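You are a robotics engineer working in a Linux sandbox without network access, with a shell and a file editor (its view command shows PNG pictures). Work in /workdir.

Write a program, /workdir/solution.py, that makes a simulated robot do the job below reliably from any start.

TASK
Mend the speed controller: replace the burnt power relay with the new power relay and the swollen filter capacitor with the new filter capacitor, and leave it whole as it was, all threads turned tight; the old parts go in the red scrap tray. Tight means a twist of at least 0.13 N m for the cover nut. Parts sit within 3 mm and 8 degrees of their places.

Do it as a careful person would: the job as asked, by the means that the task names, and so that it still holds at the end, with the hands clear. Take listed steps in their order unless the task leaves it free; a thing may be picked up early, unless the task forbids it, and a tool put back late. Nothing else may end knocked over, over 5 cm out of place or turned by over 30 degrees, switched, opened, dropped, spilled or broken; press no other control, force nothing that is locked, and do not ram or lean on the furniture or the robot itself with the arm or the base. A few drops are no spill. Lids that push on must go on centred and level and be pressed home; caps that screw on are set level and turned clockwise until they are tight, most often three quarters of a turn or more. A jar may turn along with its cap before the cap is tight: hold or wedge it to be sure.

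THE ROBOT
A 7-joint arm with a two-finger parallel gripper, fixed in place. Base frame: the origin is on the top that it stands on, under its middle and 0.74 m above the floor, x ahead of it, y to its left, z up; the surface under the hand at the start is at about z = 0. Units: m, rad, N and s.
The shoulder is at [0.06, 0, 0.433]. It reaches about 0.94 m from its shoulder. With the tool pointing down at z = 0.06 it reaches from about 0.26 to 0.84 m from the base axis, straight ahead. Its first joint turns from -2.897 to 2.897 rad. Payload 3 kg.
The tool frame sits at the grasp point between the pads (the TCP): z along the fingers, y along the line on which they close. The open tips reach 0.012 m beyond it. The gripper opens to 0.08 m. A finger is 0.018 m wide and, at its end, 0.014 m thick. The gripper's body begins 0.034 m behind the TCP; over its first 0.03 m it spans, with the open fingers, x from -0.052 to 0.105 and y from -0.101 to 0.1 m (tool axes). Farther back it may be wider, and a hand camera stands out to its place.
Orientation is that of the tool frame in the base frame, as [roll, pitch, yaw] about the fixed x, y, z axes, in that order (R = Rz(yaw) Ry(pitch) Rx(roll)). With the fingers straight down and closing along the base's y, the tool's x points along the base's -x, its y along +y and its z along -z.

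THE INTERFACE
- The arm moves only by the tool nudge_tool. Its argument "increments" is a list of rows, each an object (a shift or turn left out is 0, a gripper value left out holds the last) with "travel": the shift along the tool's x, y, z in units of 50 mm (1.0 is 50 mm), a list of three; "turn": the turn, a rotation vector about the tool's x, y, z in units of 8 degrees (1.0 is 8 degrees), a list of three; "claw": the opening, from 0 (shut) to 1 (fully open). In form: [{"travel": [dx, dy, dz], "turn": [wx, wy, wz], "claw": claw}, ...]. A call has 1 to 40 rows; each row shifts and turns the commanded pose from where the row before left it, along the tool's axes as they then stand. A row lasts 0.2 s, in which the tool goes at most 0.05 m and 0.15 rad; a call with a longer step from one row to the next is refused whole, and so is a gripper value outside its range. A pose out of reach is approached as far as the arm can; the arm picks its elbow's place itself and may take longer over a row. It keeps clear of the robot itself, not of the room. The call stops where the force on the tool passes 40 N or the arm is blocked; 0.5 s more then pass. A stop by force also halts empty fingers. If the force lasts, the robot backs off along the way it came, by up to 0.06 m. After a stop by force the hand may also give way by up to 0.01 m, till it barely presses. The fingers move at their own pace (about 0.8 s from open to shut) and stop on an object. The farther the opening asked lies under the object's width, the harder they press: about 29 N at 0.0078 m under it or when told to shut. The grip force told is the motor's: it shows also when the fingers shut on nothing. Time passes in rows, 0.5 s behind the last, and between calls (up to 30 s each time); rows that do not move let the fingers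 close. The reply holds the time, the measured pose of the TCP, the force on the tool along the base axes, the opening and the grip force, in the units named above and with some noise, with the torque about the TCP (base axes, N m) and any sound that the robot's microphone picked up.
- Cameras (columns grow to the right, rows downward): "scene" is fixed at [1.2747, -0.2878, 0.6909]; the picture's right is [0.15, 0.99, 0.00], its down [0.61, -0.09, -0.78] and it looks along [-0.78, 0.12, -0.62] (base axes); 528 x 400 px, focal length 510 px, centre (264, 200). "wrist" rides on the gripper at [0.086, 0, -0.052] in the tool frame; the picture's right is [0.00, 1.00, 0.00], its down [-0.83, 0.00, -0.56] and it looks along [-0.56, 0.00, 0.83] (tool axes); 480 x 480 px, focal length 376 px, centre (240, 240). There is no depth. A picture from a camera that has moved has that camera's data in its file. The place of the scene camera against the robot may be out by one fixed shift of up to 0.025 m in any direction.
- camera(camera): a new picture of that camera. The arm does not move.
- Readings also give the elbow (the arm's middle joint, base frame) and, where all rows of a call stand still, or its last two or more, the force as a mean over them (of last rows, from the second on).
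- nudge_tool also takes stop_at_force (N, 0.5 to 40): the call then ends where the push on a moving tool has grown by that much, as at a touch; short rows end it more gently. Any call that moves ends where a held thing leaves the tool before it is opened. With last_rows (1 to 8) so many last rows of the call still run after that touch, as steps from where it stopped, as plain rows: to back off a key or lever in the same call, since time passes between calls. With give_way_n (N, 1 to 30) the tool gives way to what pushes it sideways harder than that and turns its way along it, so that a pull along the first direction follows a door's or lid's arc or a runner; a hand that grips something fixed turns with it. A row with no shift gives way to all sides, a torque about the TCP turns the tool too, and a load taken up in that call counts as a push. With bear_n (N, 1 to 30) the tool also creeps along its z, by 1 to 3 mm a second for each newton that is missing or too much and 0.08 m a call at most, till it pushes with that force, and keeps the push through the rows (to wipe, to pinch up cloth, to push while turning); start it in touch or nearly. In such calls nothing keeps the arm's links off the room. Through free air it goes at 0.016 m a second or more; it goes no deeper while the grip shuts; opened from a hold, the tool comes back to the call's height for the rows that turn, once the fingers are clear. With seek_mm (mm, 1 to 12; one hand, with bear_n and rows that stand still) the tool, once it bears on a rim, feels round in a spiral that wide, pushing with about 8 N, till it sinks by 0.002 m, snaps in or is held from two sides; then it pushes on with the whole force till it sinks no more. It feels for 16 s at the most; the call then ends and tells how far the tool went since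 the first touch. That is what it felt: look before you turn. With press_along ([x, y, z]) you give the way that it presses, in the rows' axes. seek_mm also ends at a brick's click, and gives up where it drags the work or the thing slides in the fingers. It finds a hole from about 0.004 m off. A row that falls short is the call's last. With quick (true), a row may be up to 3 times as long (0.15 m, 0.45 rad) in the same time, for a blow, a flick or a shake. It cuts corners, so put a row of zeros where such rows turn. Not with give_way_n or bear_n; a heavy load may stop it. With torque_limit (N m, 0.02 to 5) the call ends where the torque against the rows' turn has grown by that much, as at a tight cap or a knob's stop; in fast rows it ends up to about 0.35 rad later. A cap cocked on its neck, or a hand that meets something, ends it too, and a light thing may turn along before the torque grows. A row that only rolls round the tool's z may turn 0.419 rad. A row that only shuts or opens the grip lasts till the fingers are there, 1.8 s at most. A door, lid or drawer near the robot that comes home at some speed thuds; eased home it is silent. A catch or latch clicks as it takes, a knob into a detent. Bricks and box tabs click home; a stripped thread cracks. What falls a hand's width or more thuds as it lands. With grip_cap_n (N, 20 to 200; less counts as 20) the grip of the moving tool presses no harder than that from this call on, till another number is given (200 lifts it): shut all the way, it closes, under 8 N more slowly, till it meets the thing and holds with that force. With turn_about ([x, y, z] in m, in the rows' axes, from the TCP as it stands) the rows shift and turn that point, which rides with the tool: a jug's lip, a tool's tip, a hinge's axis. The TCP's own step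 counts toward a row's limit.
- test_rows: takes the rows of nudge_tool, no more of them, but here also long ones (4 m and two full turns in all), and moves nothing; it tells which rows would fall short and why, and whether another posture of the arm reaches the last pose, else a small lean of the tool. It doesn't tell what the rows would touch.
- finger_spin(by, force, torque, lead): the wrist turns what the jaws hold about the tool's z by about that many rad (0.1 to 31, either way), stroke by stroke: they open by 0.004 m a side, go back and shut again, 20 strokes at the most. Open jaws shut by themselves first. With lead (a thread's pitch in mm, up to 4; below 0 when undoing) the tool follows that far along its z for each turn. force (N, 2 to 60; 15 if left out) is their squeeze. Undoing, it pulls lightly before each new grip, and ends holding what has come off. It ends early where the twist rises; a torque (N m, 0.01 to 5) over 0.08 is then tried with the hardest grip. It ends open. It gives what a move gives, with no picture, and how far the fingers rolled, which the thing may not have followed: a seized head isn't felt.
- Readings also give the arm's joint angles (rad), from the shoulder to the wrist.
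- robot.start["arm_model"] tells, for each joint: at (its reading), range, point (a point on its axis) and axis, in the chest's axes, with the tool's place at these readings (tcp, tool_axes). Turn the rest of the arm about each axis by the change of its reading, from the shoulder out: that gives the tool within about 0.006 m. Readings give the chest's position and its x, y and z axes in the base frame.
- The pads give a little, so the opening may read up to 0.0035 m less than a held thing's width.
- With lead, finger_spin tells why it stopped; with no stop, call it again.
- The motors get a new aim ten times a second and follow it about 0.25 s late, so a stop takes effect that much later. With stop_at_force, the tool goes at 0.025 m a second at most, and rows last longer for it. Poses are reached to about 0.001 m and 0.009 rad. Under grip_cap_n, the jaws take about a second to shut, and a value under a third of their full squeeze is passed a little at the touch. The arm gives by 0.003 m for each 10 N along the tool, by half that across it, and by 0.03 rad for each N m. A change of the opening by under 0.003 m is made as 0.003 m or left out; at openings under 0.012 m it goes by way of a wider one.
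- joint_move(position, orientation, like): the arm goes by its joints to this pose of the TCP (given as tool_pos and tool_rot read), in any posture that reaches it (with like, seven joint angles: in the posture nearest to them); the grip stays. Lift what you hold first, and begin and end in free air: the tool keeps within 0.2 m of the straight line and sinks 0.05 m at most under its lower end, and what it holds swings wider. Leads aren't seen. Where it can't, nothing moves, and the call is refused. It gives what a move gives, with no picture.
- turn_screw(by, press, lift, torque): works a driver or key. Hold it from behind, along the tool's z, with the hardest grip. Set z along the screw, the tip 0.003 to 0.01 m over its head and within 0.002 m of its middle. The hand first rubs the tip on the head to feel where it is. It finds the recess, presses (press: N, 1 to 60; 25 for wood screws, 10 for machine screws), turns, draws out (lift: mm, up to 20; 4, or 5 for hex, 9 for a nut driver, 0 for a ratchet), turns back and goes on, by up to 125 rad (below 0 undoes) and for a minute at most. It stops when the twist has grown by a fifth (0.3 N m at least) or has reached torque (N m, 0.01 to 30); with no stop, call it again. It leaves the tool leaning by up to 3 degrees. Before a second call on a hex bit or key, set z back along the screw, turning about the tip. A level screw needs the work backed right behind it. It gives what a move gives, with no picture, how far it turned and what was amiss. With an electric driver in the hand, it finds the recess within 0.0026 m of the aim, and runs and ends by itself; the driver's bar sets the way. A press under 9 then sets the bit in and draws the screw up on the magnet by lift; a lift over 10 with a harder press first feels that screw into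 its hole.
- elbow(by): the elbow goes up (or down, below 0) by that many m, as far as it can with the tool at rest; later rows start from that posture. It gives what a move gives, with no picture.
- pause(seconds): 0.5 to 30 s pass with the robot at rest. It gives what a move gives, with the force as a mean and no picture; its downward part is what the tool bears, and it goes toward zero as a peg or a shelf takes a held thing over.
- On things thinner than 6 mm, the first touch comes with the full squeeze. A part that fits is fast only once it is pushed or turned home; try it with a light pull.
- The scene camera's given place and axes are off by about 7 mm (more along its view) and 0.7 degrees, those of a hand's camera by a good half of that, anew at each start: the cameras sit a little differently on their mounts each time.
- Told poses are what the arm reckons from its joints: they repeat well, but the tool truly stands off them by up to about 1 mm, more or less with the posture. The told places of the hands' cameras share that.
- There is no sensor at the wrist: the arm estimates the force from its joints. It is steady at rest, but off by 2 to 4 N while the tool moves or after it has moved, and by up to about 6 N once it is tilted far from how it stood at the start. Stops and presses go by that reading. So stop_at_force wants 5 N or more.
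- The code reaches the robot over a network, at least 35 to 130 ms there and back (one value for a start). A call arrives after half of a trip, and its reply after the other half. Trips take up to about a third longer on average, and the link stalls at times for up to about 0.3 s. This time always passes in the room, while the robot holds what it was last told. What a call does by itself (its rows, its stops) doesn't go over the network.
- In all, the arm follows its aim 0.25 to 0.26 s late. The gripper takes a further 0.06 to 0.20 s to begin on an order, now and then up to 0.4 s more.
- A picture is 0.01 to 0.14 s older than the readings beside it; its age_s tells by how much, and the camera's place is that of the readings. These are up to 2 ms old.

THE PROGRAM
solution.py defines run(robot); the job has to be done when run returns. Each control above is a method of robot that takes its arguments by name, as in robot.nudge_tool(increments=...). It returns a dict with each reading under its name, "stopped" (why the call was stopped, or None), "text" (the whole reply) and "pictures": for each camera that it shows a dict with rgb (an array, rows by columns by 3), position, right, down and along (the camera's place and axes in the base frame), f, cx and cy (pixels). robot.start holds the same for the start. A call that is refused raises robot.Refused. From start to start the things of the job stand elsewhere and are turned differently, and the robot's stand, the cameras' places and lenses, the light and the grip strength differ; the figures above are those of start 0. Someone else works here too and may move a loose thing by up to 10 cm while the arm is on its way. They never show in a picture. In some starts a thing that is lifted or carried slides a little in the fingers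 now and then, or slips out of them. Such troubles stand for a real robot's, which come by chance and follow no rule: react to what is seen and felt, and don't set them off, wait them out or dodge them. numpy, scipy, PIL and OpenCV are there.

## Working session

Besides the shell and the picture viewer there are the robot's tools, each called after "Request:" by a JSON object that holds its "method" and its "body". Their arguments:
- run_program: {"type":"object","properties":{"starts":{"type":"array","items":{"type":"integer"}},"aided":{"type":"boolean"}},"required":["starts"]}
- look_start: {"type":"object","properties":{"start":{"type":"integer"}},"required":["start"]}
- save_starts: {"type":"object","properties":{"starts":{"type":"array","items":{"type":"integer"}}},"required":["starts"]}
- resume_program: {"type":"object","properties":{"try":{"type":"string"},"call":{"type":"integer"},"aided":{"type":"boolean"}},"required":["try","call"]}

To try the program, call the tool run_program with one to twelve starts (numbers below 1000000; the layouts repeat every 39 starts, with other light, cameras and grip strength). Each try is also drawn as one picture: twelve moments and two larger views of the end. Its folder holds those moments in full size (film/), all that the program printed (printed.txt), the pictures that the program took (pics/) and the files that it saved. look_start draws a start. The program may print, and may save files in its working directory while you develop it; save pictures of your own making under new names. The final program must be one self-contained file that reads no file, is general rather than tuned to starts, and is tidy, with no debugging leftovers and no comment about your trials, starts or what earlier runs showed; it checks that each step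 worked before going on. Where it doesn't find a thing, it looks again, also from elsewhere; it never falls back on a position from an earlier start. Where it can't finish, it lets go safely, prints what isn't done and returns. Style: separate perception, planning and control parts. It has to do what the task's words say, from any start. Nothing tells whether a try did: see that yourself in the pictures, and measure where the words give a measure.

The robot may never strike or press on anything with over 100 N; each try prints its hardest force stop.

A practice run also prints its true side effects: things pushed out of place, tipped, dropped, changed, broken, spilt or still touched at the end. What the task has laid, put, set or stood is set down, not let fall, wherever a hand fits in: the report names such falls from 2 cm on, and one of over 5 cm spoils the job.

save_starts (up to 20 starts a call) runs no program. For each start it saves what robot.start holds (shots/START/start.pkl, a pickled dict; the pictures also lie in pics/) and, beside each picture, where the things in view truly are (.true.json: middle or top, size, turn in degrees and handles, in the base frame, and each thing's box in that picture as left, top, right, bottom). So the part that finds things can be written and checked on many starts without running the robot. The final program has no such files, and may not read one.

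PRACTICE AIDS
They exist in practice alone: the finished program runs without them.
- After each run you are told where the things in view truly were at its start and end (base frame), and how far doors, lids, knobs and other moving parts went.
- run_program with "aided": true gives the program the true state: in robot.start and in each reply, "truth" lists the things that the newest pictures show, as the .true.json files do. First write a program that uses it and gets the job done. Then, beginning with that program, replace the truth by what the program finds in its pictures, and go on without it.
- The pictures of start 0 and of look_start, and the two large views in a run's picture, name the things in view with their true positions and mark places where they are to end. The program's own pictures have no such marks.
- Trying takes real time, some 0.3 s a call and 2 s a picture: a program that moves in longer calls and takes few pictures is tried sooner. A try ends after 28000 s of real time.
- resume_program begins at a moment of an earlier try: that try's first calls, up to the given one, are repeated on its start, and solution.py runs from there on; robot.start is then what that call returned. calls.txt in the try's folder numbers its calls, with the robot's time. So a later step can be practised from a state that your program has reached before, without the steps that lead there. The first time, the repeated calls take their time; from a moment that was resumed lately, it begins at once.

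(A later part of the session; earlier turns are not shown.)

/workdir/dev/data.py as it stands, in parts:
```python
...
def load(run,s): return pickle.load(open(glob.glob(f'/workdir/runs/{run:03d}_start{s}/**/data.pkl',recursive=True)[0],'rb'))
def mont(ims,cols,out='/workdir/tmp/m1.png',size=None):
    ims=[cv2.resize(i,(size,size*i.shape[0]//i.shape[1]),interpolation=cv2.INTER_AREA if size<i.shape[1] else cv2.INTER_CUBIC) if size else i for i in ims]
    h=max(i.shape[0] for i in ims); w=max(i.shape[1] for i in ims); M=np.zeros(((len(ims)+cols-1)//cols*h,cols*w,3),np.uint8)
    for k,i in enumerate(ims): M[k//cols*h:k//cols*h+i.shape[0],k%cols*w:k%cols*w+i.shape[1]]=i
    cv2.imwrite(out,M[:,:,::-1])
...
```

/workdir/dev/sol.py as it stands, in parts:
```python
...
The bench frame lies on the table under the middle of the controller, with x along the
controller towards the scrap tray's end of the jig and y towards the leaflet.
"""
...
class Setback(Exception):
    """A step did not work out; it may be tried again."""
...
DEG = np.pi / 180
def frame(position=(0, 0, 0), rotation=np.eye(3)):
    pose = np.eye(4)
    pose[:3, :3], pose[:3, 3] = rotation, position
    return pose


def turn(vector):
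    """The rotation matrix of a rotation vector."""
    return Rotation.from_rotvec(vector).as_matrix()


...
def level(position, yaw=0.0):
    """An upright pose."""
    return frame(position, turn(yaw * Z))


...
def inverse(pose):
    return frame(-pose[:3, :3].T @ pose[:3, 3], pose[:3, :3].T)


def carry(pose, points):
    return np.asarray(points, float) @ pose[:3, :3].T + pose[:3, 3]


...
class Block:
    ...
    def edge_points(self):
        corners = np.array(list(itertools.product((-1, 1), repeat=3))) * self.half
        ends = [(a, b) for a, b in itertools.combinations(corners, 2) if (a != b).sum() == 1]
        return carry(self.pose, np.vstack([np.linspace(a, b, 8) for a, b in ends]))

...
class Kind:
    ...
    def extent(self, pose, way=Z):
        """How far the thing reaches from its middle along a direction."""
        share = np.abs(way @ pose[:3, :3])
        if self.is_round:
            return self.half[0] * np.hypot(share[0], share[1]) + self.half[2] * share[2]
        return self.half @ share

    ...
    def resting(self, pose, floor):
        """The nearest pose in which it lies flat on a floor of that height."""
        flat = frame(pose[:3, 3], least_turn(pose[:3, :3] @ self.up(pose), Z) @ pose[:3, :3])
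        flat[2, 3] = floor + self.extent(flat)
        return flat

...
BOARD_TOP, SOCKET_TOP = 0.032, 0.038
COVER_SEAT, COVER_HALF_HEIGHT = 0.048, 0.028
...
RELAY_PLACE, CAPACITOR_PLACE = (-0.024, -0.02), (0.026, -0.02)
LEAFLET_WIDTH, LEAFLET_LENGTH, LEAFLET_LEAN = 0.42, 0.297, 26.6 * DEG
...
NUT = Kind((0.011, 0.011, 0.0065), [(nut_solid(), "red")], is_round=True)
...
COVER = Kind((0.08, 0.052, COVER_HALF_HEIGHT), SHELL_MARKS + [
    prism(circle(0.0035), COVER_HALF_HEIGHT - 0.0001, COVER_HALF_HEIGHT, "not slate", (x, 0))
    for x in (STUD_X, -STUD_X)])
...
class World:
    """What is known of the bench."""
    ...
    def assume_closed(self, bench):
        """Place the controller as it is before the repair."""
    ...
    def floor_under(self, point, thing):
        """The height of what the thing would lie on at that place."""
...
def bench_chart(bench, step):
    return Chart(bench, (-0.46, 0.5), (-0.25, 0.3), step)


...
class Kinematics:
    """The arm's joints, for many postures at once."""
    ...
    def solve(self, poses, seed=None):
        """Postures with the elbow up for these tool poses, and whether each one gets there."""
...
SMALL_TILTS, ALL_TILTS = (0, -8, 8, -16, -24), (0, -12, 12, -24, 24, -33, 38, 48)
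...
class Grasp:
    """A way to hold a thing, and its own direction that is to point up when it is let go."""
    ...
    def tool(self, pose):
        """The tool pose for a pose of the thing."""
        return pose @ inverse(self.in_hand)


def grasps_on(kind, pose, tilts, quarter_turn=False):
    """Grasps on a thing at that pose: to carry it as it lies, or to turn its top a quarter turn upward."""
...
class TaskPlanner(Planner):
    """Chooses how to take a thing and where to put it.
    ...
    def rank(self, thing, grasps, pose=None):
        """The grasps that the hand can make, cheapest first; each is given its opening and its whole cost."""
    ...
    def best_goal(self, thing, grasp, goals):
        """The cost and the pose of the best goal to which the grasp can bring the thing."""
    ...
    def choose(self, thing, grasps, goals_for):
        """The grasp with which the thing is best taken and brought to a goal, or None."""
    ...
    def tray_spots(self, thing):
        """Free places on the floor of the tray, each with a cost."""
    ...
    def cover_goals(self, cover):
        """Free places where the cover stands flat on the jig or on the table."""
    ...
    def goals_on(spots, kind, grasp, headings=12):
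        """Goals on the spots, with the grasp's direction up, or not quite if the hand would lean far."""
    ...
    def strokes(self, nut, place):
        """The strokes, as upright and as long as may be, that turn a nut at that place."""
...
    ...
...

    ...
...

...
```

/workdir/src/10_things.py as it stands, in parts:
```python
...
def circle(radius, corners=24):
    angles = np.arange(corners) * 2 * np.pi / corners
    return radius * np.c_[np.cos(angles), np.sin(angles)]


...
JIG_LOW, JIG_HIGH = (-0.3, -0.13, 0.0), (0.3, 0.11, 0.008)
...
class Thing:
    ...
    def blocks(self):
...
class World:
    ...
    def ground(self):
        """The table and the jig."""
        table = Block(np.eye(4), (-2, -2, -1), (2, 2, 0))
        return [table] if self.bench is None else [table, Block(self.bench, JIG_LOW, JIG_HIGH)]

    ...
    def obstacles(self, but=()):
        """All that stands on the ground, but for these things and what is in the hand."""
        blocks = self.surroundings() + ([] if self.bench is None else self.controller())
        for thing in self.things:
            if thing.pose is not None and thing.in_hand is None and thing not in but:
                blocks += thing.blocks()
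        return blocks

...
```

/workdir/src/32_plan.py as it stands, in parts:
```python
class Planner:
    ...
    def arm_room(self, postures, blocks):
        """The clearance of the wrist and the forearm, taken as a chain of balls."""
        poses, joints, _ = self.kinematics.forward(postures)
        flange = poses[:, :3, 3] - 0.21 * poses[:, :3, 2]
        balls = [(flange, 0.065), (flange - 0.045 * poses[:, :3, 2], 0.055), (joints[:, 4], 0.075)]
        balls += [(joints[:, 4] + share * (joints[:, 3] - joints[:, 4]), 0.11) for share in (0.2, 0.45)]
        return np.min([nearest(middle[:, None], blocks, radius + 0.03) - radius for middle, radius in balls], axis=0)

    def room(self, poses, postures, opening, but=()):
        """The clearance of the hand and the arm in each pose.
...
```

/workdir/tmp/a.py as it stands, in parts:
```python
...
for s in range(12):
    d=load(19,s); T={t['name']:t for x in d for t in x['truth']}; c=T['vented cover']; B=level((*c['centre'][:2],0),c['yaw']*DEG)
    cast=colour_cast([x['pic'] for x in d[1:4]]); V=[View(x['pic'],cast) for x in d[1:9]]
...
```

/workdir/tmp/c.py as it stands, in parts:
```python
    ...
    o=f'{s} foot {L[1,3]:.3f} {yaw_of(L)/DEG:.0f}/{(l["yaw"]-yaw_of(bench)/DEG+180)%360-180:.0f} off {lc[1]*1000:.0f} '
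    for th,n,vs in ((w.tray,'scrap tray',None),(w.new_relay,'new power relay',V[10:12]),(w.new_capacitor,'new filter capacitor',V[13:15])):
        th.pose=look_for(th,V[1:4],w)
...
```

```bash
        world.chart, world.bare_table, world.leaflet = map_table(overview, bench)
        self.take_stock(overview)

    def take_stock(self, views):
        """Strike off the loose things that have left their places, and search for all that are lost."""
        world = self.world
        for thing in world.loose():
            if thing.pose is not None and has_gone(thing, views, world):
                thing.pose = None
        for thing in world.loose():
            if thing.pose is None:
                thing.pose = look_for(thing, views, world)

    def survey(self):
        """Look over the bench, and again from other sides as long as something is missing."""
        ahead, left = self.world.bench[:3, 0], self.world.bench[:3, 1]
        sides = [dict(), dict(y=0.03, distance=0.3, tilts=(0, 17), along=left),
                 dict(y=-0.12, distance=0.3, tilts=(0, 17), along=-ahead), dict(tilts=(-10, 0), along=ahead)]
        for side in sides:
            self.take_stock(self.overview(**side))
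            if all(thing.pose is not None for thing in self.world.loose()):
                return

    def require(self, thing):
        if thing.pose is None:
            self.survey()
        if thing.pose is None:
            raise Setback(f"the {thing.name} is nowhere to be seen")

    def inspect(self, thing):
        """Measure a loose thing from close by, from above and from both ends; give the views."""
        self.require(thing)
        distance = 0.3 if thing.kind in (COVER, TRAY) else 0.19
        views = self.look_at(thing.place, distance, (17, 34))
        for sign in (1, -1):
            thing.pose = look_for(thing, views, self.world, thing.place) if views else thing.pose
            if thing.pose is None:
                raise Setback(f"the {thing.name} is not where it was")
            axis = thing.pose[:3, 2] if abs(thing.pose[2, 2]) < 0.7 else self.world.bench[:3, 0]
            ways = [unit(thing.place - view.eye) for view in views]
            axis = axis * np.sign(axis @ thing.place if sign > 0 or not ways else -axis @ ways[-1])
            views += self.look_at(thing.place, distance, (-15, 0), unlike=ways, along=axis)
        thing.pose = look_for(thing, views, self.world, thing.place)
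        if thing.pose is None or has_gone(thing, views[-1:], self.world):
            thing.pose = None
            raise Setback(f"the {thing.name} is not where it was")
        return views

    def recheck(self, thing):
        """From where the hand hovers, make sure of a thing's place and correct it."""
        study = Study([self.snap()], thing.kind, thing.place, self.world.obstacles(but=[thing]))
        pose = study.fit(thing.pose, ON_THE_LEVEL)
        distance, angle = gap(pose, thing.pose)
        if study.matched(pose) < 0.45 or distance > 0.008 or angle > 0.25:
            thing.pose = thing.pose if thing.fitted else None
            raise Setback(f"the {thing.name} is not where it was")
        thing.pose = pose

    def measure_load(self):
        """Measure how the held thing lies in the fingers."""
        load = self.world.held()
        view = self.snap()
        view.pose, view.blind = self.mount, 0 * view.blind
        study = Study([view], load.kind, load.in_hand[:3, 3])
        start = shifted(load.in_hand, -load.in_hand[1, 3] * Y)
        in_hand = study.fit(start, IN_THE_JAWS, (0.004, 0.002, 0.001, 0.0006))
        self.hand.hold(load, self.hand.grasp, in_hand)
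        return study.matched(in_hand)

    def measure_fixture(self, kind, pose, hovers, but=()):
        """The pose of something upright on the controller, as seen from poses close to those of the work."""
        blocks = [block for block in self.world.obstacles(but) if block.top > pose[2, 3] + 0.001]
        study = Study(self.look_from(hovers), kind, pose[:3, 3], blocks)
        found = study.fit(pose, UPRIGHT, (0.005, 0.003, 0.0015, 0.0008))
        return found if study.matched(found) > 0.45 else None


E
cat > src/44_skills.py <<'E'
class Mechanic:
    """The skills of the repair. Each checks its own outcome and raises a Setback if it has failed."""

    MOST_TURNING, THREAD_TURNING = 60.0, 39.0
    NUT_OPENING, NUT_SQUEEZE = 0.033, 32
    TIGHT_TWIST = 0.14

    def __init__(self, hand, scout):
        self.hand, self.scout = hand, scout
        self.arm, self.planner, self.world = hand.arm, hand.planner, hand.world

    # Taking and putting down

    def pick(self, thing, grasp):
        """Take a thing from above and lift it clear."""
        self.hand.travel(shifted(grasp.tool(thing.pose), HOVER * Z))
        self.arm.claw(grasp.opening)
        self.scout.recheck(thing)
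        self.hand.move(shifted(grasp.tool(thing.pose), HOVER * Z))
        if self.hand.lower(grasp.tool(thing.pose)) > 0.003:
            raise Setback(f"something is in the way to the {thing.name}")
        height = STUD_TOP - 0.012 if thing.kind is COVER and self.world.on_controller(thing) else 0.035
        self.hand.grip(thing, grasp)
        self.hand.rise(height, 0.03)
        self.scout.measure_load()

    def goal_for_load(self, goals_for):
        load = self.world.held()
        cost, goal = self.planner.best_goal(load, self.hand.grasp, goals_for(self.hand.grasp))
        if not np.isfinite(cost):
            raise Setback(f"the hand gets to no place for the {load.name}")
        return goal

    def put_down(self, goals_for):
        """Set the held thing down at the best of its goals."""
        load, grasp = self.world.held(), self.hand.grasp
        goal = self.goal_for_load(goals_for)
        floor = goal[2, 3] - load.kind.extent(goal)
        self.hand.travel(shifted(grasp.tool(goal), 0.035 * Z))
        left = self.hand.lower(grasp.tool(goal), beyond=0.004)
        if left > 0.008:
            raise Setback(f"something is in the way under the {load.name}")
        self.hand.release()
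        load.pose = load.kind.resting(load.pose, floor)
        self.hand.rise(0.045)

    def parking(self, thing):
        """A function that gives, for a grasp, the goals at which a thing may wait."""
        if thing.kind is COVER:
            goals = self.planner.cover_goals(thing)
            return lambda grasp: goals
        spots = self.planner.spots(thing)
        return lambda grasp: self.planner.goals_on(spots, thing.kind, grasp)

    def transfer(self, thing, grasps, goals_for):
        """Take the thing and set it down at a goal; tell whether there was a way to."""
        grasp = self.planner.choose(thing, grasps, goals_for)
        if grasp:
            self.pick(thing, grasp)
            self.put_down(goals_for)
        return grasp is not None

    def bring(self, thing, goals_for):
        """Carry the thing, the way up it is, to one of the goals."""
        tilts = SMALL_TILTS if thing.fitted or thing.kind is COVER else ALL_TILTS
        if not self.transfer(thing, grasps_on(thing.kind, thing.pose, tilts), goals_for):
            raise Setback(f"the hand finds no way to move the {thing.name}")

    def lay_better(self, thing):
        """Give a thing that is not upright a quarter turn, or else move it to where there is more room."""
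        goals_for = self.parking(thing)
        if not thing.upright:
            if self.transfer(thing, grasps_on(thing.kind, thing.pose, QUARTER_TURN_TILTS, True), goals_for):
                return
            spots = self.planner.spots(thing)
            goals_for = lambda grasp: self.planner.goals_for_turning(thing, spots, grasp)
        self.bring(thing, goals_for)

    def take_upright(self, thing, goals_for, tilts=SMALL_TILTS):
        """Take a loose thing so that it can be brought upright to a goal, standing it up first if need be."""
        for _ in range(6):
            views = self.scout.inspect(thing)
            if thing.upright:
                if thing.kind is RELAY and lettering_side(thing, views) < 0:
                    thing.pose = thing.pose @ level((0, 0, 0), np.pi)
                grasp = self.planner.choose(thing, grasps_on(thing.kind, thing.pose, tilts), goals_for)
                if grasp:
                    return self.pick(thing, grasp)
            self.lay_better(thing)
        raise Setback(f"the {thing.name} could not be stood up")

    def let_go(self):
        """After a setback: draw the hand back and set down what it holds."""
        self.arm.rest(2)
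        try:
            self.hand.check_load()
        except Setback as setback:
            print(setback)
        load = self.world.held()
        if not load:
            self.arm.claw(max(0.03, self.arm.opening + 0.006))
        self.hand.rise(np.clip(0.16 - self.arm.pose[2, 3], 0, 0.075))
        if load:
            self.scout.measure_load()
            self.put_down(self.parking(load))

    # The parts that plug in

    def plug_in(self, part, socket, place):
        """Fetch a new part and press it into its socket."""
        def seats(pose):
            yaws = np.arange(0, 360, 20) * DEG if part.kind.is_round else [0]
            return lambda grasp: [(pose @ level((0, 0, part.kind.half[2]), yaw), 0) for yaw in yaws]

        pose = self.world.bench @ frame((*place, BOARD_TOP))
        self.take_upright(part, seats(pose))
        grasp = self.hand.grasp
        seat = self.goal_for_load(seats(pose))
        hover = shifted(grasp.tool(seat), HOVER * Z)
        found = self.scout.measure_fixture(
            socket, pose, [self.planner.side_view(hover, seat[:3, 3], grasp.width), hover])
        if found is None:
            raise Setback(f"the socket for the {part.name} does not show")
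        seat = found @ inverse(pose) @ seat
        if self.scout.measure_load() < 0.45 or not np.isfinite(self.planner.best_goal(part, grasp, [(seat, 0)])[0]):
            raise Setback(f"the {part.name} has slid in the fingers")
        self.hand.move(shifted(grasp.tool(seat), HOVER * Z))
        self.arm.sounds = ""
        self.find_way_in(grasp.tool(seat), SOCKET_TOP - BOARD_TOP)
        for depth in (0.005, 0.009, 0.013):
            self.hand.move(shifted(self.arm.aim, (grasp.tool(seat)[2, 3] - depth - self.arm.aim[2, 3]) * Z), 0.01, rest=1)
            if "snap" in self.arm.sounds:
                break
        self.hand.move(shifted(self.arm.aim, (self.arm.pose[2, 3] - self.arm.aim[2, 3]) * Z), 0.02)
        self.hand.release()
        part.pose, part.fitted = seat, "snap" in self.arm.sounds
        self.hand.rise()
        if not part.fitted:
            raise Setback(f"the {part.name} did not click home")

    def find_way_in(self, goal, depth):
        """Lower the load to a goal that lies so deep in its seat, trying round about if it meets the rim."""
        offsets = np.vstack([(0, 0), circle(0.0011, 6), circle(0.0021, 10)])
        for offset in offsets:
            target = shifted(goal, (*offset, 0))
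            above = shifted(target, (depth + 0.004) * Z)
            self.hand.lower(above)
            self.hand.steady(above)
            if self.hand.lower(shifted(self.arm.aim, -(depth + 0.004) * Z), beyond=0.002, force=8) < depth - 0.0028:
                return
        raise Setback(f"the {self.world.held().name} does not go in")

    # The cover

    def refit_cover(self):
        """Fetch the cover and lower it over the studs."""
        world, cover = self.world, self.world.cover
        board = self.scout.measure_fixture(
            BOARD, world.bench @ frame((0, 0, BOARD_TOP)), self.planner.views_from_above(0.17)[::2])
        if board is None:
            raise Setback("the board does not show")
        world.set_bench(level((*board[:2, 3], 0), yaw_of(board)))
        seat = world.bench @ frame((0, 0, COVER_SEAT))
        self.take_upright(cover, lambda grasp: [(seat, 0)])
        grasp = self.hand.grasp
        self.hand.travel(shifted(grasp.tool(seat), (STUD_TOP - 0.008) * Z))
        self.scout.measure_load()
        self.hand.move(shifted(grasp.tool(seat), (STUD_TOP - 0.008) * Z))
        self.find_way_in(grasp.tool(seat), 0.014)
        if self.arm.pose[2, 3] - grasp.tool(seat)[2, 3] > 0.003:
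            raise Setback("the cover does not go down")
        self.hand.release()
        cover.pose, cover.fitted = seat, True
        self.hand.rise()

    # The nuts

    def pull(self):
        """Pull lightly at a nut; tell whether it comes along."""
        start, before = self.arm.aim, self.arm.pose[2, 3]
        self.arm.glide(shifted(start, 0.0028 * Z), rest=1)
        free = self.arm.pose[2, 3] - before > 0.0016
        if free:
            free = self.arm.glide(shifted(start, 0.008 * Z), 0.008, stop_at_force=6)
        if not free:
            self.arm.glide(start)
        return free

    def stroke(self, strokes, place, start, angle):
        """Open the jaws round the nut, go to the start heading, grip and turn by the angle."""
        heading = np.arctan2(-self.arm.aim[0, 1], self.arm.aim[1, 1])
        back = (start - strokes.low) - ((heading - strokes.low + 1) % (2 * np.pi) - 1)
        done = self.arm.follow(strokes.arc(self.arm.aim, place, back), claw=self.NUT_OPENING)
        self.arm.trust_readings(0.5)
        pose = strokes.pose(place, start)
        done = done and self.arm.glide(pose)
        done = done and self.arm.follow(strokes.arc(pose, place, angle), claw=0.0, grip_cap_n=self.NUT_SQUEEZE)
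        if not done:
            raise Setback(f"the hand was stopped at the nut ({self.arm.stopped})")
        if abs(self.arm.opening - 0.021) > 0.003:
            raise Setback("the jaws missed the nut")

    def come_to_nut(self, nut, undoing):
        """Measure a nut on its stud and bring the open jaws round it; give the strokes for it."""
        strokes = self.planner.strokes(nut, nut.place)
        headings = (strokes.high, strokes.low) if undoing else (strokes.low, strokes.high)
        self.arm.claw(self.NUT_OPENING)
        found = self.scout.measure_fixture(
            NUT, nut.pose, [shifted(strokes.pose(nut.place, heading), HOVER * Z) for heading in headings], [nut])
        if found is None:
            nut.pose, nut.fitted = None, False
            raise Setback(f"the {nut.name} is not on its stud")
        nut.pose = found
        pose = strokes.pose(nut.place, headings[1])
        self.hand.move(shifted(pose, HOVER * Z))
        if self.hand.lower(pose) > 0.002:
            raise Setback(f"something is in the way to the {nut.name}")
        return strokes

    def unscrew(self, nut):
        """Undo a nut and lift it off its stud."""
        strokes = self.come_to_nut(nut, undoing=True)
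        for _ in range(int(self.MOST_TURNING / strokes.span) + 1):
            self.stroke(strokes, nut.place, strokes.low, strokes.span)
            in_hand = inverse(self.arm.pose) @ nut.pose
            nut.pose = shifted(nut.pose, THREAD_PITCH * strokes.span / (2 * np.pi) * Z)
            if nut.place[2] > NUT_SEAT + 0.003 and self.pull():
                self.hand.hold(nut, Grasp(in_hand, 2 * NUT.half[0], Z, 0), in_hand)
                self.hand.rise(0.025)
                self.scout.measure_load()
                return
        raise Setback(f"the {nut.name} does not come off")

    def start_nut(self, nut, stud_x):
        """Fetch a nut, set it on its stud and turn it until the thread has caught; give the strokes."""
        tip = self.world.bench @ frame((stud_x, 0, STUD_TOP))
        strokes = self.planner.strokes(nut, tip[:3, 3])
        on_tip = (NUT_ON_TIP - STUD_TOP) * Z

        def seats(grasp):
            yaw = strokes.high - np.arctan2(-grasp.in_hand[1, 0], grasp.in_hand[1, 1])
            return [(level(tip[:3, 3] + on_tip, yaw), 0)]

        self.take_upright(nut, seats, [strokes.tilt / DEG])
        grasp = self.hand.grasp
        seat = self.goal_for_load(seats)
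        hover = shifted(grasp.tool(seat), HOVER * Z)
        found = self.scout.measure_fixture(STUD, tip, [strokes.arc(hover, tip[:3, 3], -strokes.span)[-1], hover])
        if found is None:
            raise Setback("a stud does not show")
        seat[:3, 3] = found[:3, 3] + on_tip
        if self.scout.measure_load() < 0.45 or not np.isfinite(self.planner.best_goal(nut, grasp, [(seat, 0)])[0]):
            raise Setback(f"the {nut.name} has slid in the fingers")
        self.hand.move(shifted(grasp.tool(seat), HOVER * Z))
        self.hand.lower(shifted(grasp.tool(seat), 0.005 * Z))
        self.hand.steady(shifted(grasp.tool(seat), 0.005 * Z))
        if self.hand.lower(shifted(self.arm.aim, -0.005 * Z), beyond=0.003) > 0.003:
            raise Setback(f"the {nut.name} does not sit on its stud")
        pressed = shifted(self.arm.aim, (self.arm.pose[2, 3] - self.arm.aim[2, 3] - 0.001) * Z)
        self.arm.glide(pressed)
        self.arm.follow(strokes.arc(pressed, seat[:3, 3], -strokes.span))
        self.hand.check_load()
        nut.pose, nut.in_hand, nut.fitted = seat, None, True
        return strokes

    def mean_twist(self, strokes, place):
        """The mean twist about the upright while the hand creeps clockwise."""
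        readings = []
        for _ in range(16):
            self.arm.follow(strokes.arc(self.arm.aim, place, -0.02))
            readings.append(self.arm.twist)
        return np.mean(readings)

    def tighten(self, nut, strokes):
        """Turn a nut down until the fingers slip on it, and make sure of the twist that it takes."""
        turned, middle = 0.0, (strokes.low + strokes.high) / 2
        while turned < self.MOST_TURNING:
            self.stroke(strokes, nut.place, strokes.high, -strokes.span)
            turned += strokes.span
            drop = min(THREAD_PITCH * strokes.span / (2 * np.pi), max(0.0, nut.place[2] - NUT_SEAT))
            nut.pose = shifted(nut.pose, -drop * Z)
            if turned >= self.THREAD_TURNING:
                self.stroke(strokes, nut.place, strokes.high, middle - strokes.high)
                loaded = self.mean_twist(strokes, nut.place)
                self.arm.claw(self.NUT_OPENING)
                self.arm.follow(strokes.arc(self.arm.aim, nut.place, 0.32))
                if loaded - self.mean_twist(strokes, nut.place) > self.TIGHT_TWIST:
                    self.hand.rise()
                    return
        raise Setback(f"the {nut.name} does not come tight")


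E
cat > src/50_job.py <<'E'
# ------------------------------------------------------------------------------------------------
# The job
# ------------------------------------------------------------------------------------------------

class Repair:
    """The steps of the job. Each may be begun anew from whatever state a setback has left."""

    TRIES = 7

    def __init__(self, robot):
        self.world = World()
        planner = TaskPlanner(Kinematics(robot.start), self.world)
        self.hand = Hand(Arm(robot), planner, self.world)
        self.scout = Scout(self.hand, robot.start)
        self.mechanic = Mechanic(self.hand, self.scout)

    def steps(self):
        world = self.world
        first, second = world.nuts
        return [("find the controller", self.scout.find_bench),
                ("take off the first nut", lambda: self.take_off(first)),
                ("take off the second nut", lambda: self.take_off(second)),
                ("take off the cover", lambda: self.take_off(world.cover)),
                ("scrap the burnt relay", lambda: self.scrap(world.old_relay)),
                ("fit the new relay", lambda: self.fit(world.new_relay, RELAY_SOCKET, RELAY_PLACE)),
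                ("scrap the swollen capacitor", lambda: self.scrap(world.old_capacitor)),
                ("fit the new capacitor", lambda: self.fit(world.new_capacitor, CAPACITOR_SOCKET, CAPACITOR_PLACE)),
                ("put the cover back", self.close),
                ("tighten the first nut", lambda: self.fasten(first, STUD_X)),
                ("tighten the second nut", lambda: self.fasten(second, -STUD_X)),
                ("check the bench", self.check)]

    def take_off(self, thing):
        """Take a nut or the cover off the controller and set it aside."""
        if thing.fitted and thing.kind is NUT:
            self.mechanic.unscrew(thing)
            self.mechanic.put_down(self.mechanic.parking(thing))
            return
        if thing.fitted:
            self.scout.survey()
        else:
            self.scout.inspect(thing)
        if self.world.on_controller(thing):
            self.mechanic.bring(thing, self.mechanic.parking(thing))

    def scrap(self, part):
        """Lay an old part in the tray."""
        planner = self.hand.planner
        self.scout.survey()
        self.scout.require(self.world.tray)
        if not part.fitted:
            self.scout.inspect(part)
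        if not self.world.in_tray(part):
            spots = planner.tray_spots(part)
            self.mechanic.bring(part, lambda grasp: planner.goals_on(spots, part.kind, grasp))

    def fit(self, part, socket, place):
        if not part.fitted:
            self.mechanic.plug_in(part, socket, place)

    def close(self):
        if not self.world.cover.fitted:
            self.scout.survey()
            self.mechanic.refit_cover()

    def fasten(self, nut, stud_x):
        if nut.fitted:
            strokes = self.mechanic.come_to_nut(nut, undoing=False)
        else:
            strokes = self.mechanic.start_nut(nut, stud_x)
        self.mechanic.tighten(nut, strokes)

    def check(self):
        for part in (self.world.old_relay, self.world.old_capacitor):
            self.scrap(part)

    def attempt(self, name, step):
        """Try a step until it works, a limited number of times; tell whether it did."""
        for tries in range(self.TRIES):
            try:
                if tries:
                    self.mechanic.let_go()
                step()
                return True
            except Setback as setback:
                print(f"{name}: {setback}")
        return False

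    def carry_out(self):
        """Do all steps; give the names of those that are not done."""
        steps = self.steps()
        while steps and self.attempt(*steps[0]):
            steps.pop(0)
        return [name for name, _ in steps]


def run(robot):
    repair = Repair(robot)
    left = repair.carry_out()
    if left:
        repair.attempt("let go", repair.mechanic.let_go)
    print("Not done: " + "; ".join(left) if left else "The controller is mended.")
E
python3 - <<'E'
p='/workdir/src/32_plan.py'; s=open(p).read()
s=s.replace('''    def sweep_room(''','''    def views_from_above(self, height, x=0.0):
        """Upright poses over the controller that differ by quarter turns of the last joint alone."""
        place = carry(self.world.bench, (x, 0, height))
        bearing = np.arctan2(place[1], place[0] - self.kinematics.points[1, 0])
        poses = [frame(place, hand_axes(bearing - roll)) for roll in (-3.1, -1.55, 0, 1.55)]
        return [pose for pose, cost in zip(poses, self.rate(poses, 0.08)[0]) if np.isfinite(cost)]

    def sweep_room(''')
open(p,'w').write(s)
E
dev/mk.sh; python3 -c "import sys; sys.path.insert(0,'dev'); import sol"
```

```text
(no output)
```

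```bash
cd /workdir && cat > dev/plansim.py <<'E'
import sys,json,time,glob,pickle; sys.path.insert(0,'/workdir/dev')
from sol import *
def setup(s,rng):
    st=pickle.load(open(f'/workdir/shots/{s}/start.pkl','rb')); T={}
    for f in glob.glob(f'/workdir/shots/{s}/**/*.true.json',recursive=True):
        j=json.load(open(f)); j=j['things'] if isinstance(j,dict) else j
        for t in j: T.setdefault(t['name'],t)
    w=World(); c=T['vented cover']; b=level((*c['centre'][:2],0),c['yaw']*DEG)
    if b[:2,0]@b[:2,3]>0: b=b@level((0,0,0),np.pi)
    w.assume_closed(b); w.chart=bench_chart(b,0.003); x,y=w.chart.x,w.chart.y
    w.bare_table=np.float32((abs(x)<0.48)&(y>-0.21)&(y<0.15)&~((abs(x)<0.305)&(y>-0.135)&(y<0.12)))
    w.leaflet=b@frame((0,0.14,0),turn(-LEAFLET_LEAN*X))
    t=T.get('scrap tray'); w.tray.pose=level(t['centre'],t['yaw']*DEG) if t else b@frame((0.19,0.02,0.019))
    for th,n in ((w.new_relay,'new power relay'),(w.new_capacitor,'new filter capacitor')):
        t=T.get(n) or dict(centre=carry(b,(0.15 if th is w.new_relay else 0.22,-0.085,0.02)),tilt=90)
        R=turn(rng.uniform(0,6.3)*Z)@turn(t['tilt']*DEG*(X if th.kind.is_round or t['centre'][2]<0.02 else Y))
        th.pose=th.kind.resting(frame(t['centre'],R),w.floor_under(np.array(t['centre']),th))
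    return w,TaskPlanner(Kinematics(st),w)
def sim(s,seed=0):
    w,pl=setup(s,np.random.default_rng(s+100*seed)); out=[]; B=lambda p:tuple((carry(inverse(w.bench),p[:3,3])[:2]*100).round().astype(int).tolist())
    class M(Mechanic):
        def __init__(s): s.planner,s.world=pl,w
        def transfer(s,thing,grasps,goals_for):
            g=pl.choose(thing,grasps,goals_for)
            if not g: out.append('x'); return False
            a=g.tool(thing.pose); c,goal=pl.best_goal(thing,g,goals_for(g)); tl=lambda p:int(np.degrees(np.arcsin(p[2,0])))
            out.append(f'{tl(a)}>{tl(g.tool(goal))}{B(goal)}'.replace(' ','')); thing.pose=thing.kind.resting(goal,goal[2,3]-thing.kind.extent(goal)); thing.fitted=False; return True
    m=M(); t0=time.time(); S=[]
    try:
        for n in w.nuts:
            k=pl.strokes(n,n.place); S.append(k); g=Grasp(inverse(k.pose(n.place,k.high))@n.pose,0.022,Z,0); c,goal=pl.best_goal(n,g,m.parking(n)(g)); n.pose=goal; n.fitted=False
            out.append(f'N{k.tilt/DEG:.0f}/{k.span:.1f}{B(goal)}'.replace(' ',''))
        out.append('C'); m.bring(w.cover,m.parking(w.cover))
        for old,new,place,L in ((w.old_relay,w.new_relay,RELAY_PLACE,'R'),(w.old_capacitor,w.new_capacitor,CAPACITOR_PLACE,'K')):
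            out.append('|'+L); sp=pl.tray_spots(old); m.bring(old,lambda g:pl.goals_on(sp,old.kind,g)); out[-1]=out[-1].split('(')[0]
            pose=w.bench@frame((*place,BOARD_TOP+new.kind.half[2])); G=[(pose@level((0,0,0),y*DEG),0) for y in (range(0,360,20) if new.kind.is_round else [0])]
            for i in range(6):
                if new.upright and m.transfer(new,grasps_on(new.kind,new.pose,SMALL_TILTS),lambda g:G): out[-1]=out[-1].split('(')[0]; new.fitted=True; break
                m.lay_better(new)
            else: raise Setback('never')
        seat=w.bench@frame((0,0,COVER_SEAT)); out.append('|')
        if not m.transfer(w.cover,grasps_on(COVER,w.cover.pose,SMALL_TILTS),lambda g:[(seat,0)]): raise Setback('cover')
        out.pop()
        for n,k in zip(w.nuts,S):
            if not pl.rank(n,grasps_on(NUT,n.pose,[k.tilt/DEG])): raise Setback('nut')
    except Setback as e: out.append(f'FAIL {e}')
    return f'{s} '+' '.join(out)+f' {time.time()-t0:.0f}s'
if __name__=='__main__':
    from multiprocessing import Pool
    with Pool(2) as p:
        for r in p.imap(sim,map(int,sys.argv[1:])): print(r,flush=True)
E
export OMP_NUM_THREADS=1; timeout 550 python3 dev/plansim.py 0 1 2 3 13 27
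```

```text
0 N0/3.6(8,-17) N0/3.6(34,-17) C 0>0(38,-3) |R 0>0 x 0>0(12,-9) -29>53(14,-9) 0>0 |K 0>0 -29>53(20,-9) 0>0 | 9s
1 N0/3.6(34,1) N-8/1.4(14,-9) C 0>0(40,-11) |R 0>0 x x FAIL the hand finds no way to move the new relay 3s
2 N0/3.6(12,-17) N0/3.6(36,-7) C 0>0(38,5) |R 0>0 x 12>12(14,-9) -35>47(14,-9) 0>0 |K 0>0 -29>53(22,-9) 0>0 | 8s
3 N0/3.6(12,-17) N0/3.6(34,-15) C x FAIL the hand finds no way to move the cover 2s
13 N0/3.6(34,-1) N-20/1.6(30,-17) C 0>0(40,-9) |R 8>8 x 0>0(16,-17) 43>-33(22,-17) -15>-15 |K 0>0 0>0 | 9s
27 N0/3.6(6,-17) N0/3.6(-4,-17) C x FAIL the hand finds no way to move the cover 2s
```

```bash
cd /workdir && cat > tmp/e.py <<'E'
import sys; sys.path.insert(0,'dev')
from plansim import *
from data import mont
ims=[]
for s in range(39):
    w,pl=setup(s,np.random.default_rng(s)); im=np.full((130,250,3),40,np.uint8); I=inverse(w.bench)
    P=lambda p:np.int32((carry(I,p)[...,:2]*[1,-1]+[0.42,0.24])*250)
    cv2.rectangle(im,P(carry(w.bench,(-0.48,-0.21,0))),P(carry(w.bench,(0.48,0.14,0))),(40,110,70),-1)
    cv2.rectangle(im,P(carry(w.bench,JIG_LOW)),P(carry(w.bench,JIG_HIGH)),(150,150,150),-1)
    for t in w.things:
        if t in (w.old_relay,w.old_capacitor): continue
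        for b in t.blocks(): cv2.fillConvexPoly(im,cv2.convexHull(P(b.edge_points())),dict(red=(200,30,30),orange=(255,150,0),blue=(0,0,255),slate=(60,80,120)).get(b.colour,(0,0,0)))
    for r in (0.3,0.79): cv2.circle(im,P(np.array([0.06,0,0])),int(r*250),(255,255,0),1)
    cv2.putText(im,str(s),(3,14),0,0.5,(255,255,255),1); ims.append(im)
mont(ims,6)
E
python3 tmp/e.py
```

```text
(no output)
```

View /workdir/tmp/m1.png

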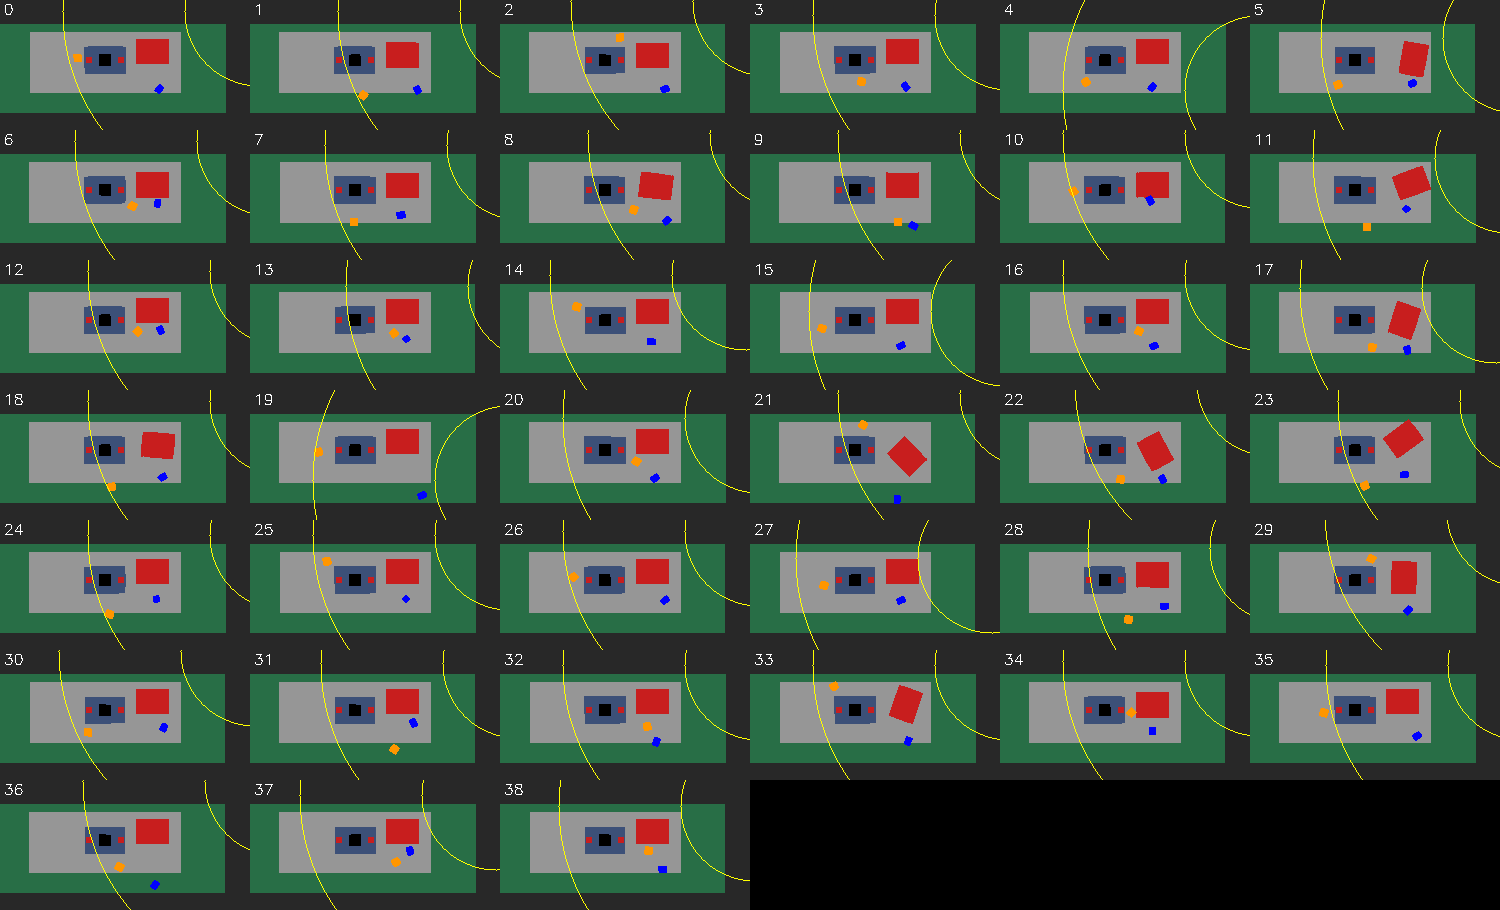

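```bash
cd /workdir && cat > tmp/f.py <<'E'
import sys; sys.path.insert(0,'dev')
from plansim import *
np.set_printoptions(precision=3,suppress=True,linewidth=170)
for s in (3,27,4,19):
    w,pl=setup(s,np.random.default_rng(s))
    G=pl.cover_goals(w.cover); g=grasps_on(COVER,w.cover.pose,[0])[0]
    T=np.array([g.tool(p) for p,c in G]); q,good=pl.kinematics.solve(T); room=pl.room(T,q,0.048,[w.cover]); ar=pl.arm_room(q,w.ground()+w.obstacles([w.cover]))
    print(s,len(G),good.sum())
    for i in np.argsort([c for p,c in G])[:10]: print('  ',carry(inverse(w.bench),G[i][0][:3,3]),round(G[i][1],2),good[i],round(room[i],3),round(ar[i],3),q[i].round(1))
    w.nuts[0].pose=w.nuts[1].pose=None
    print([round(x.cost,2) for x in pl.rank(w.cover,grasps_on(COVER,w.cover.pose,SMALL_TILTS))])
E
python3 tmp/f.py
```

```text
3 2 2
   [ 0.38  -0.11   0.028] 6.18 True 0.005 0.005 [ 1.7  0.5  0.   2.7 -0.  -0.1 -3.3]
   [ 0.38  -0.11   0.028] 6.18 True 0.005 0.005 [ 1.7  0.5  0.   2.7 -0.  -0.1 -0.2]
[np.float64(0.0), np.float64(0.0), np.float64(0.67), np.float64(0.67), np.float64(0.67), np.float64(0.67), np.float64(1.34), np.float64(1.37), np.float64(2.02), np.float64(2.08)]Traceback (most recent call last):
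  File "/workdir/tmp/f.py", line 7, in <module>
    T=np.array([g.tool(p) for p,c in G]); q,good=pl.kinematics.solve(T); room=pl.room(T,q,0.048,[w.cover]); ar=pl.arm_room(q,w.ground()+w.obstacles([w.cover]))
                                                 ~~~~~~~~~~~~~~~~~~~^^^
  File "/workdir/dev/sol.py", line 884, in solve
    postures = self._guess(poses) if seed is None else np.broadcast_to(seed, (len(poses), 7))
               ~~~~~~~~~~~^^^^^^^
  File "/workdir/dev/sol.py", line 904, in _guess
    bearing = np.arctan2(poses[:, 1, 3], poses[:, 0, 3] - self.points[0, 0])
                         ~~~~~^^^^^^^^^
IndexError: too many indices for array: array is 1-dimensional, but 3 were indexed
```

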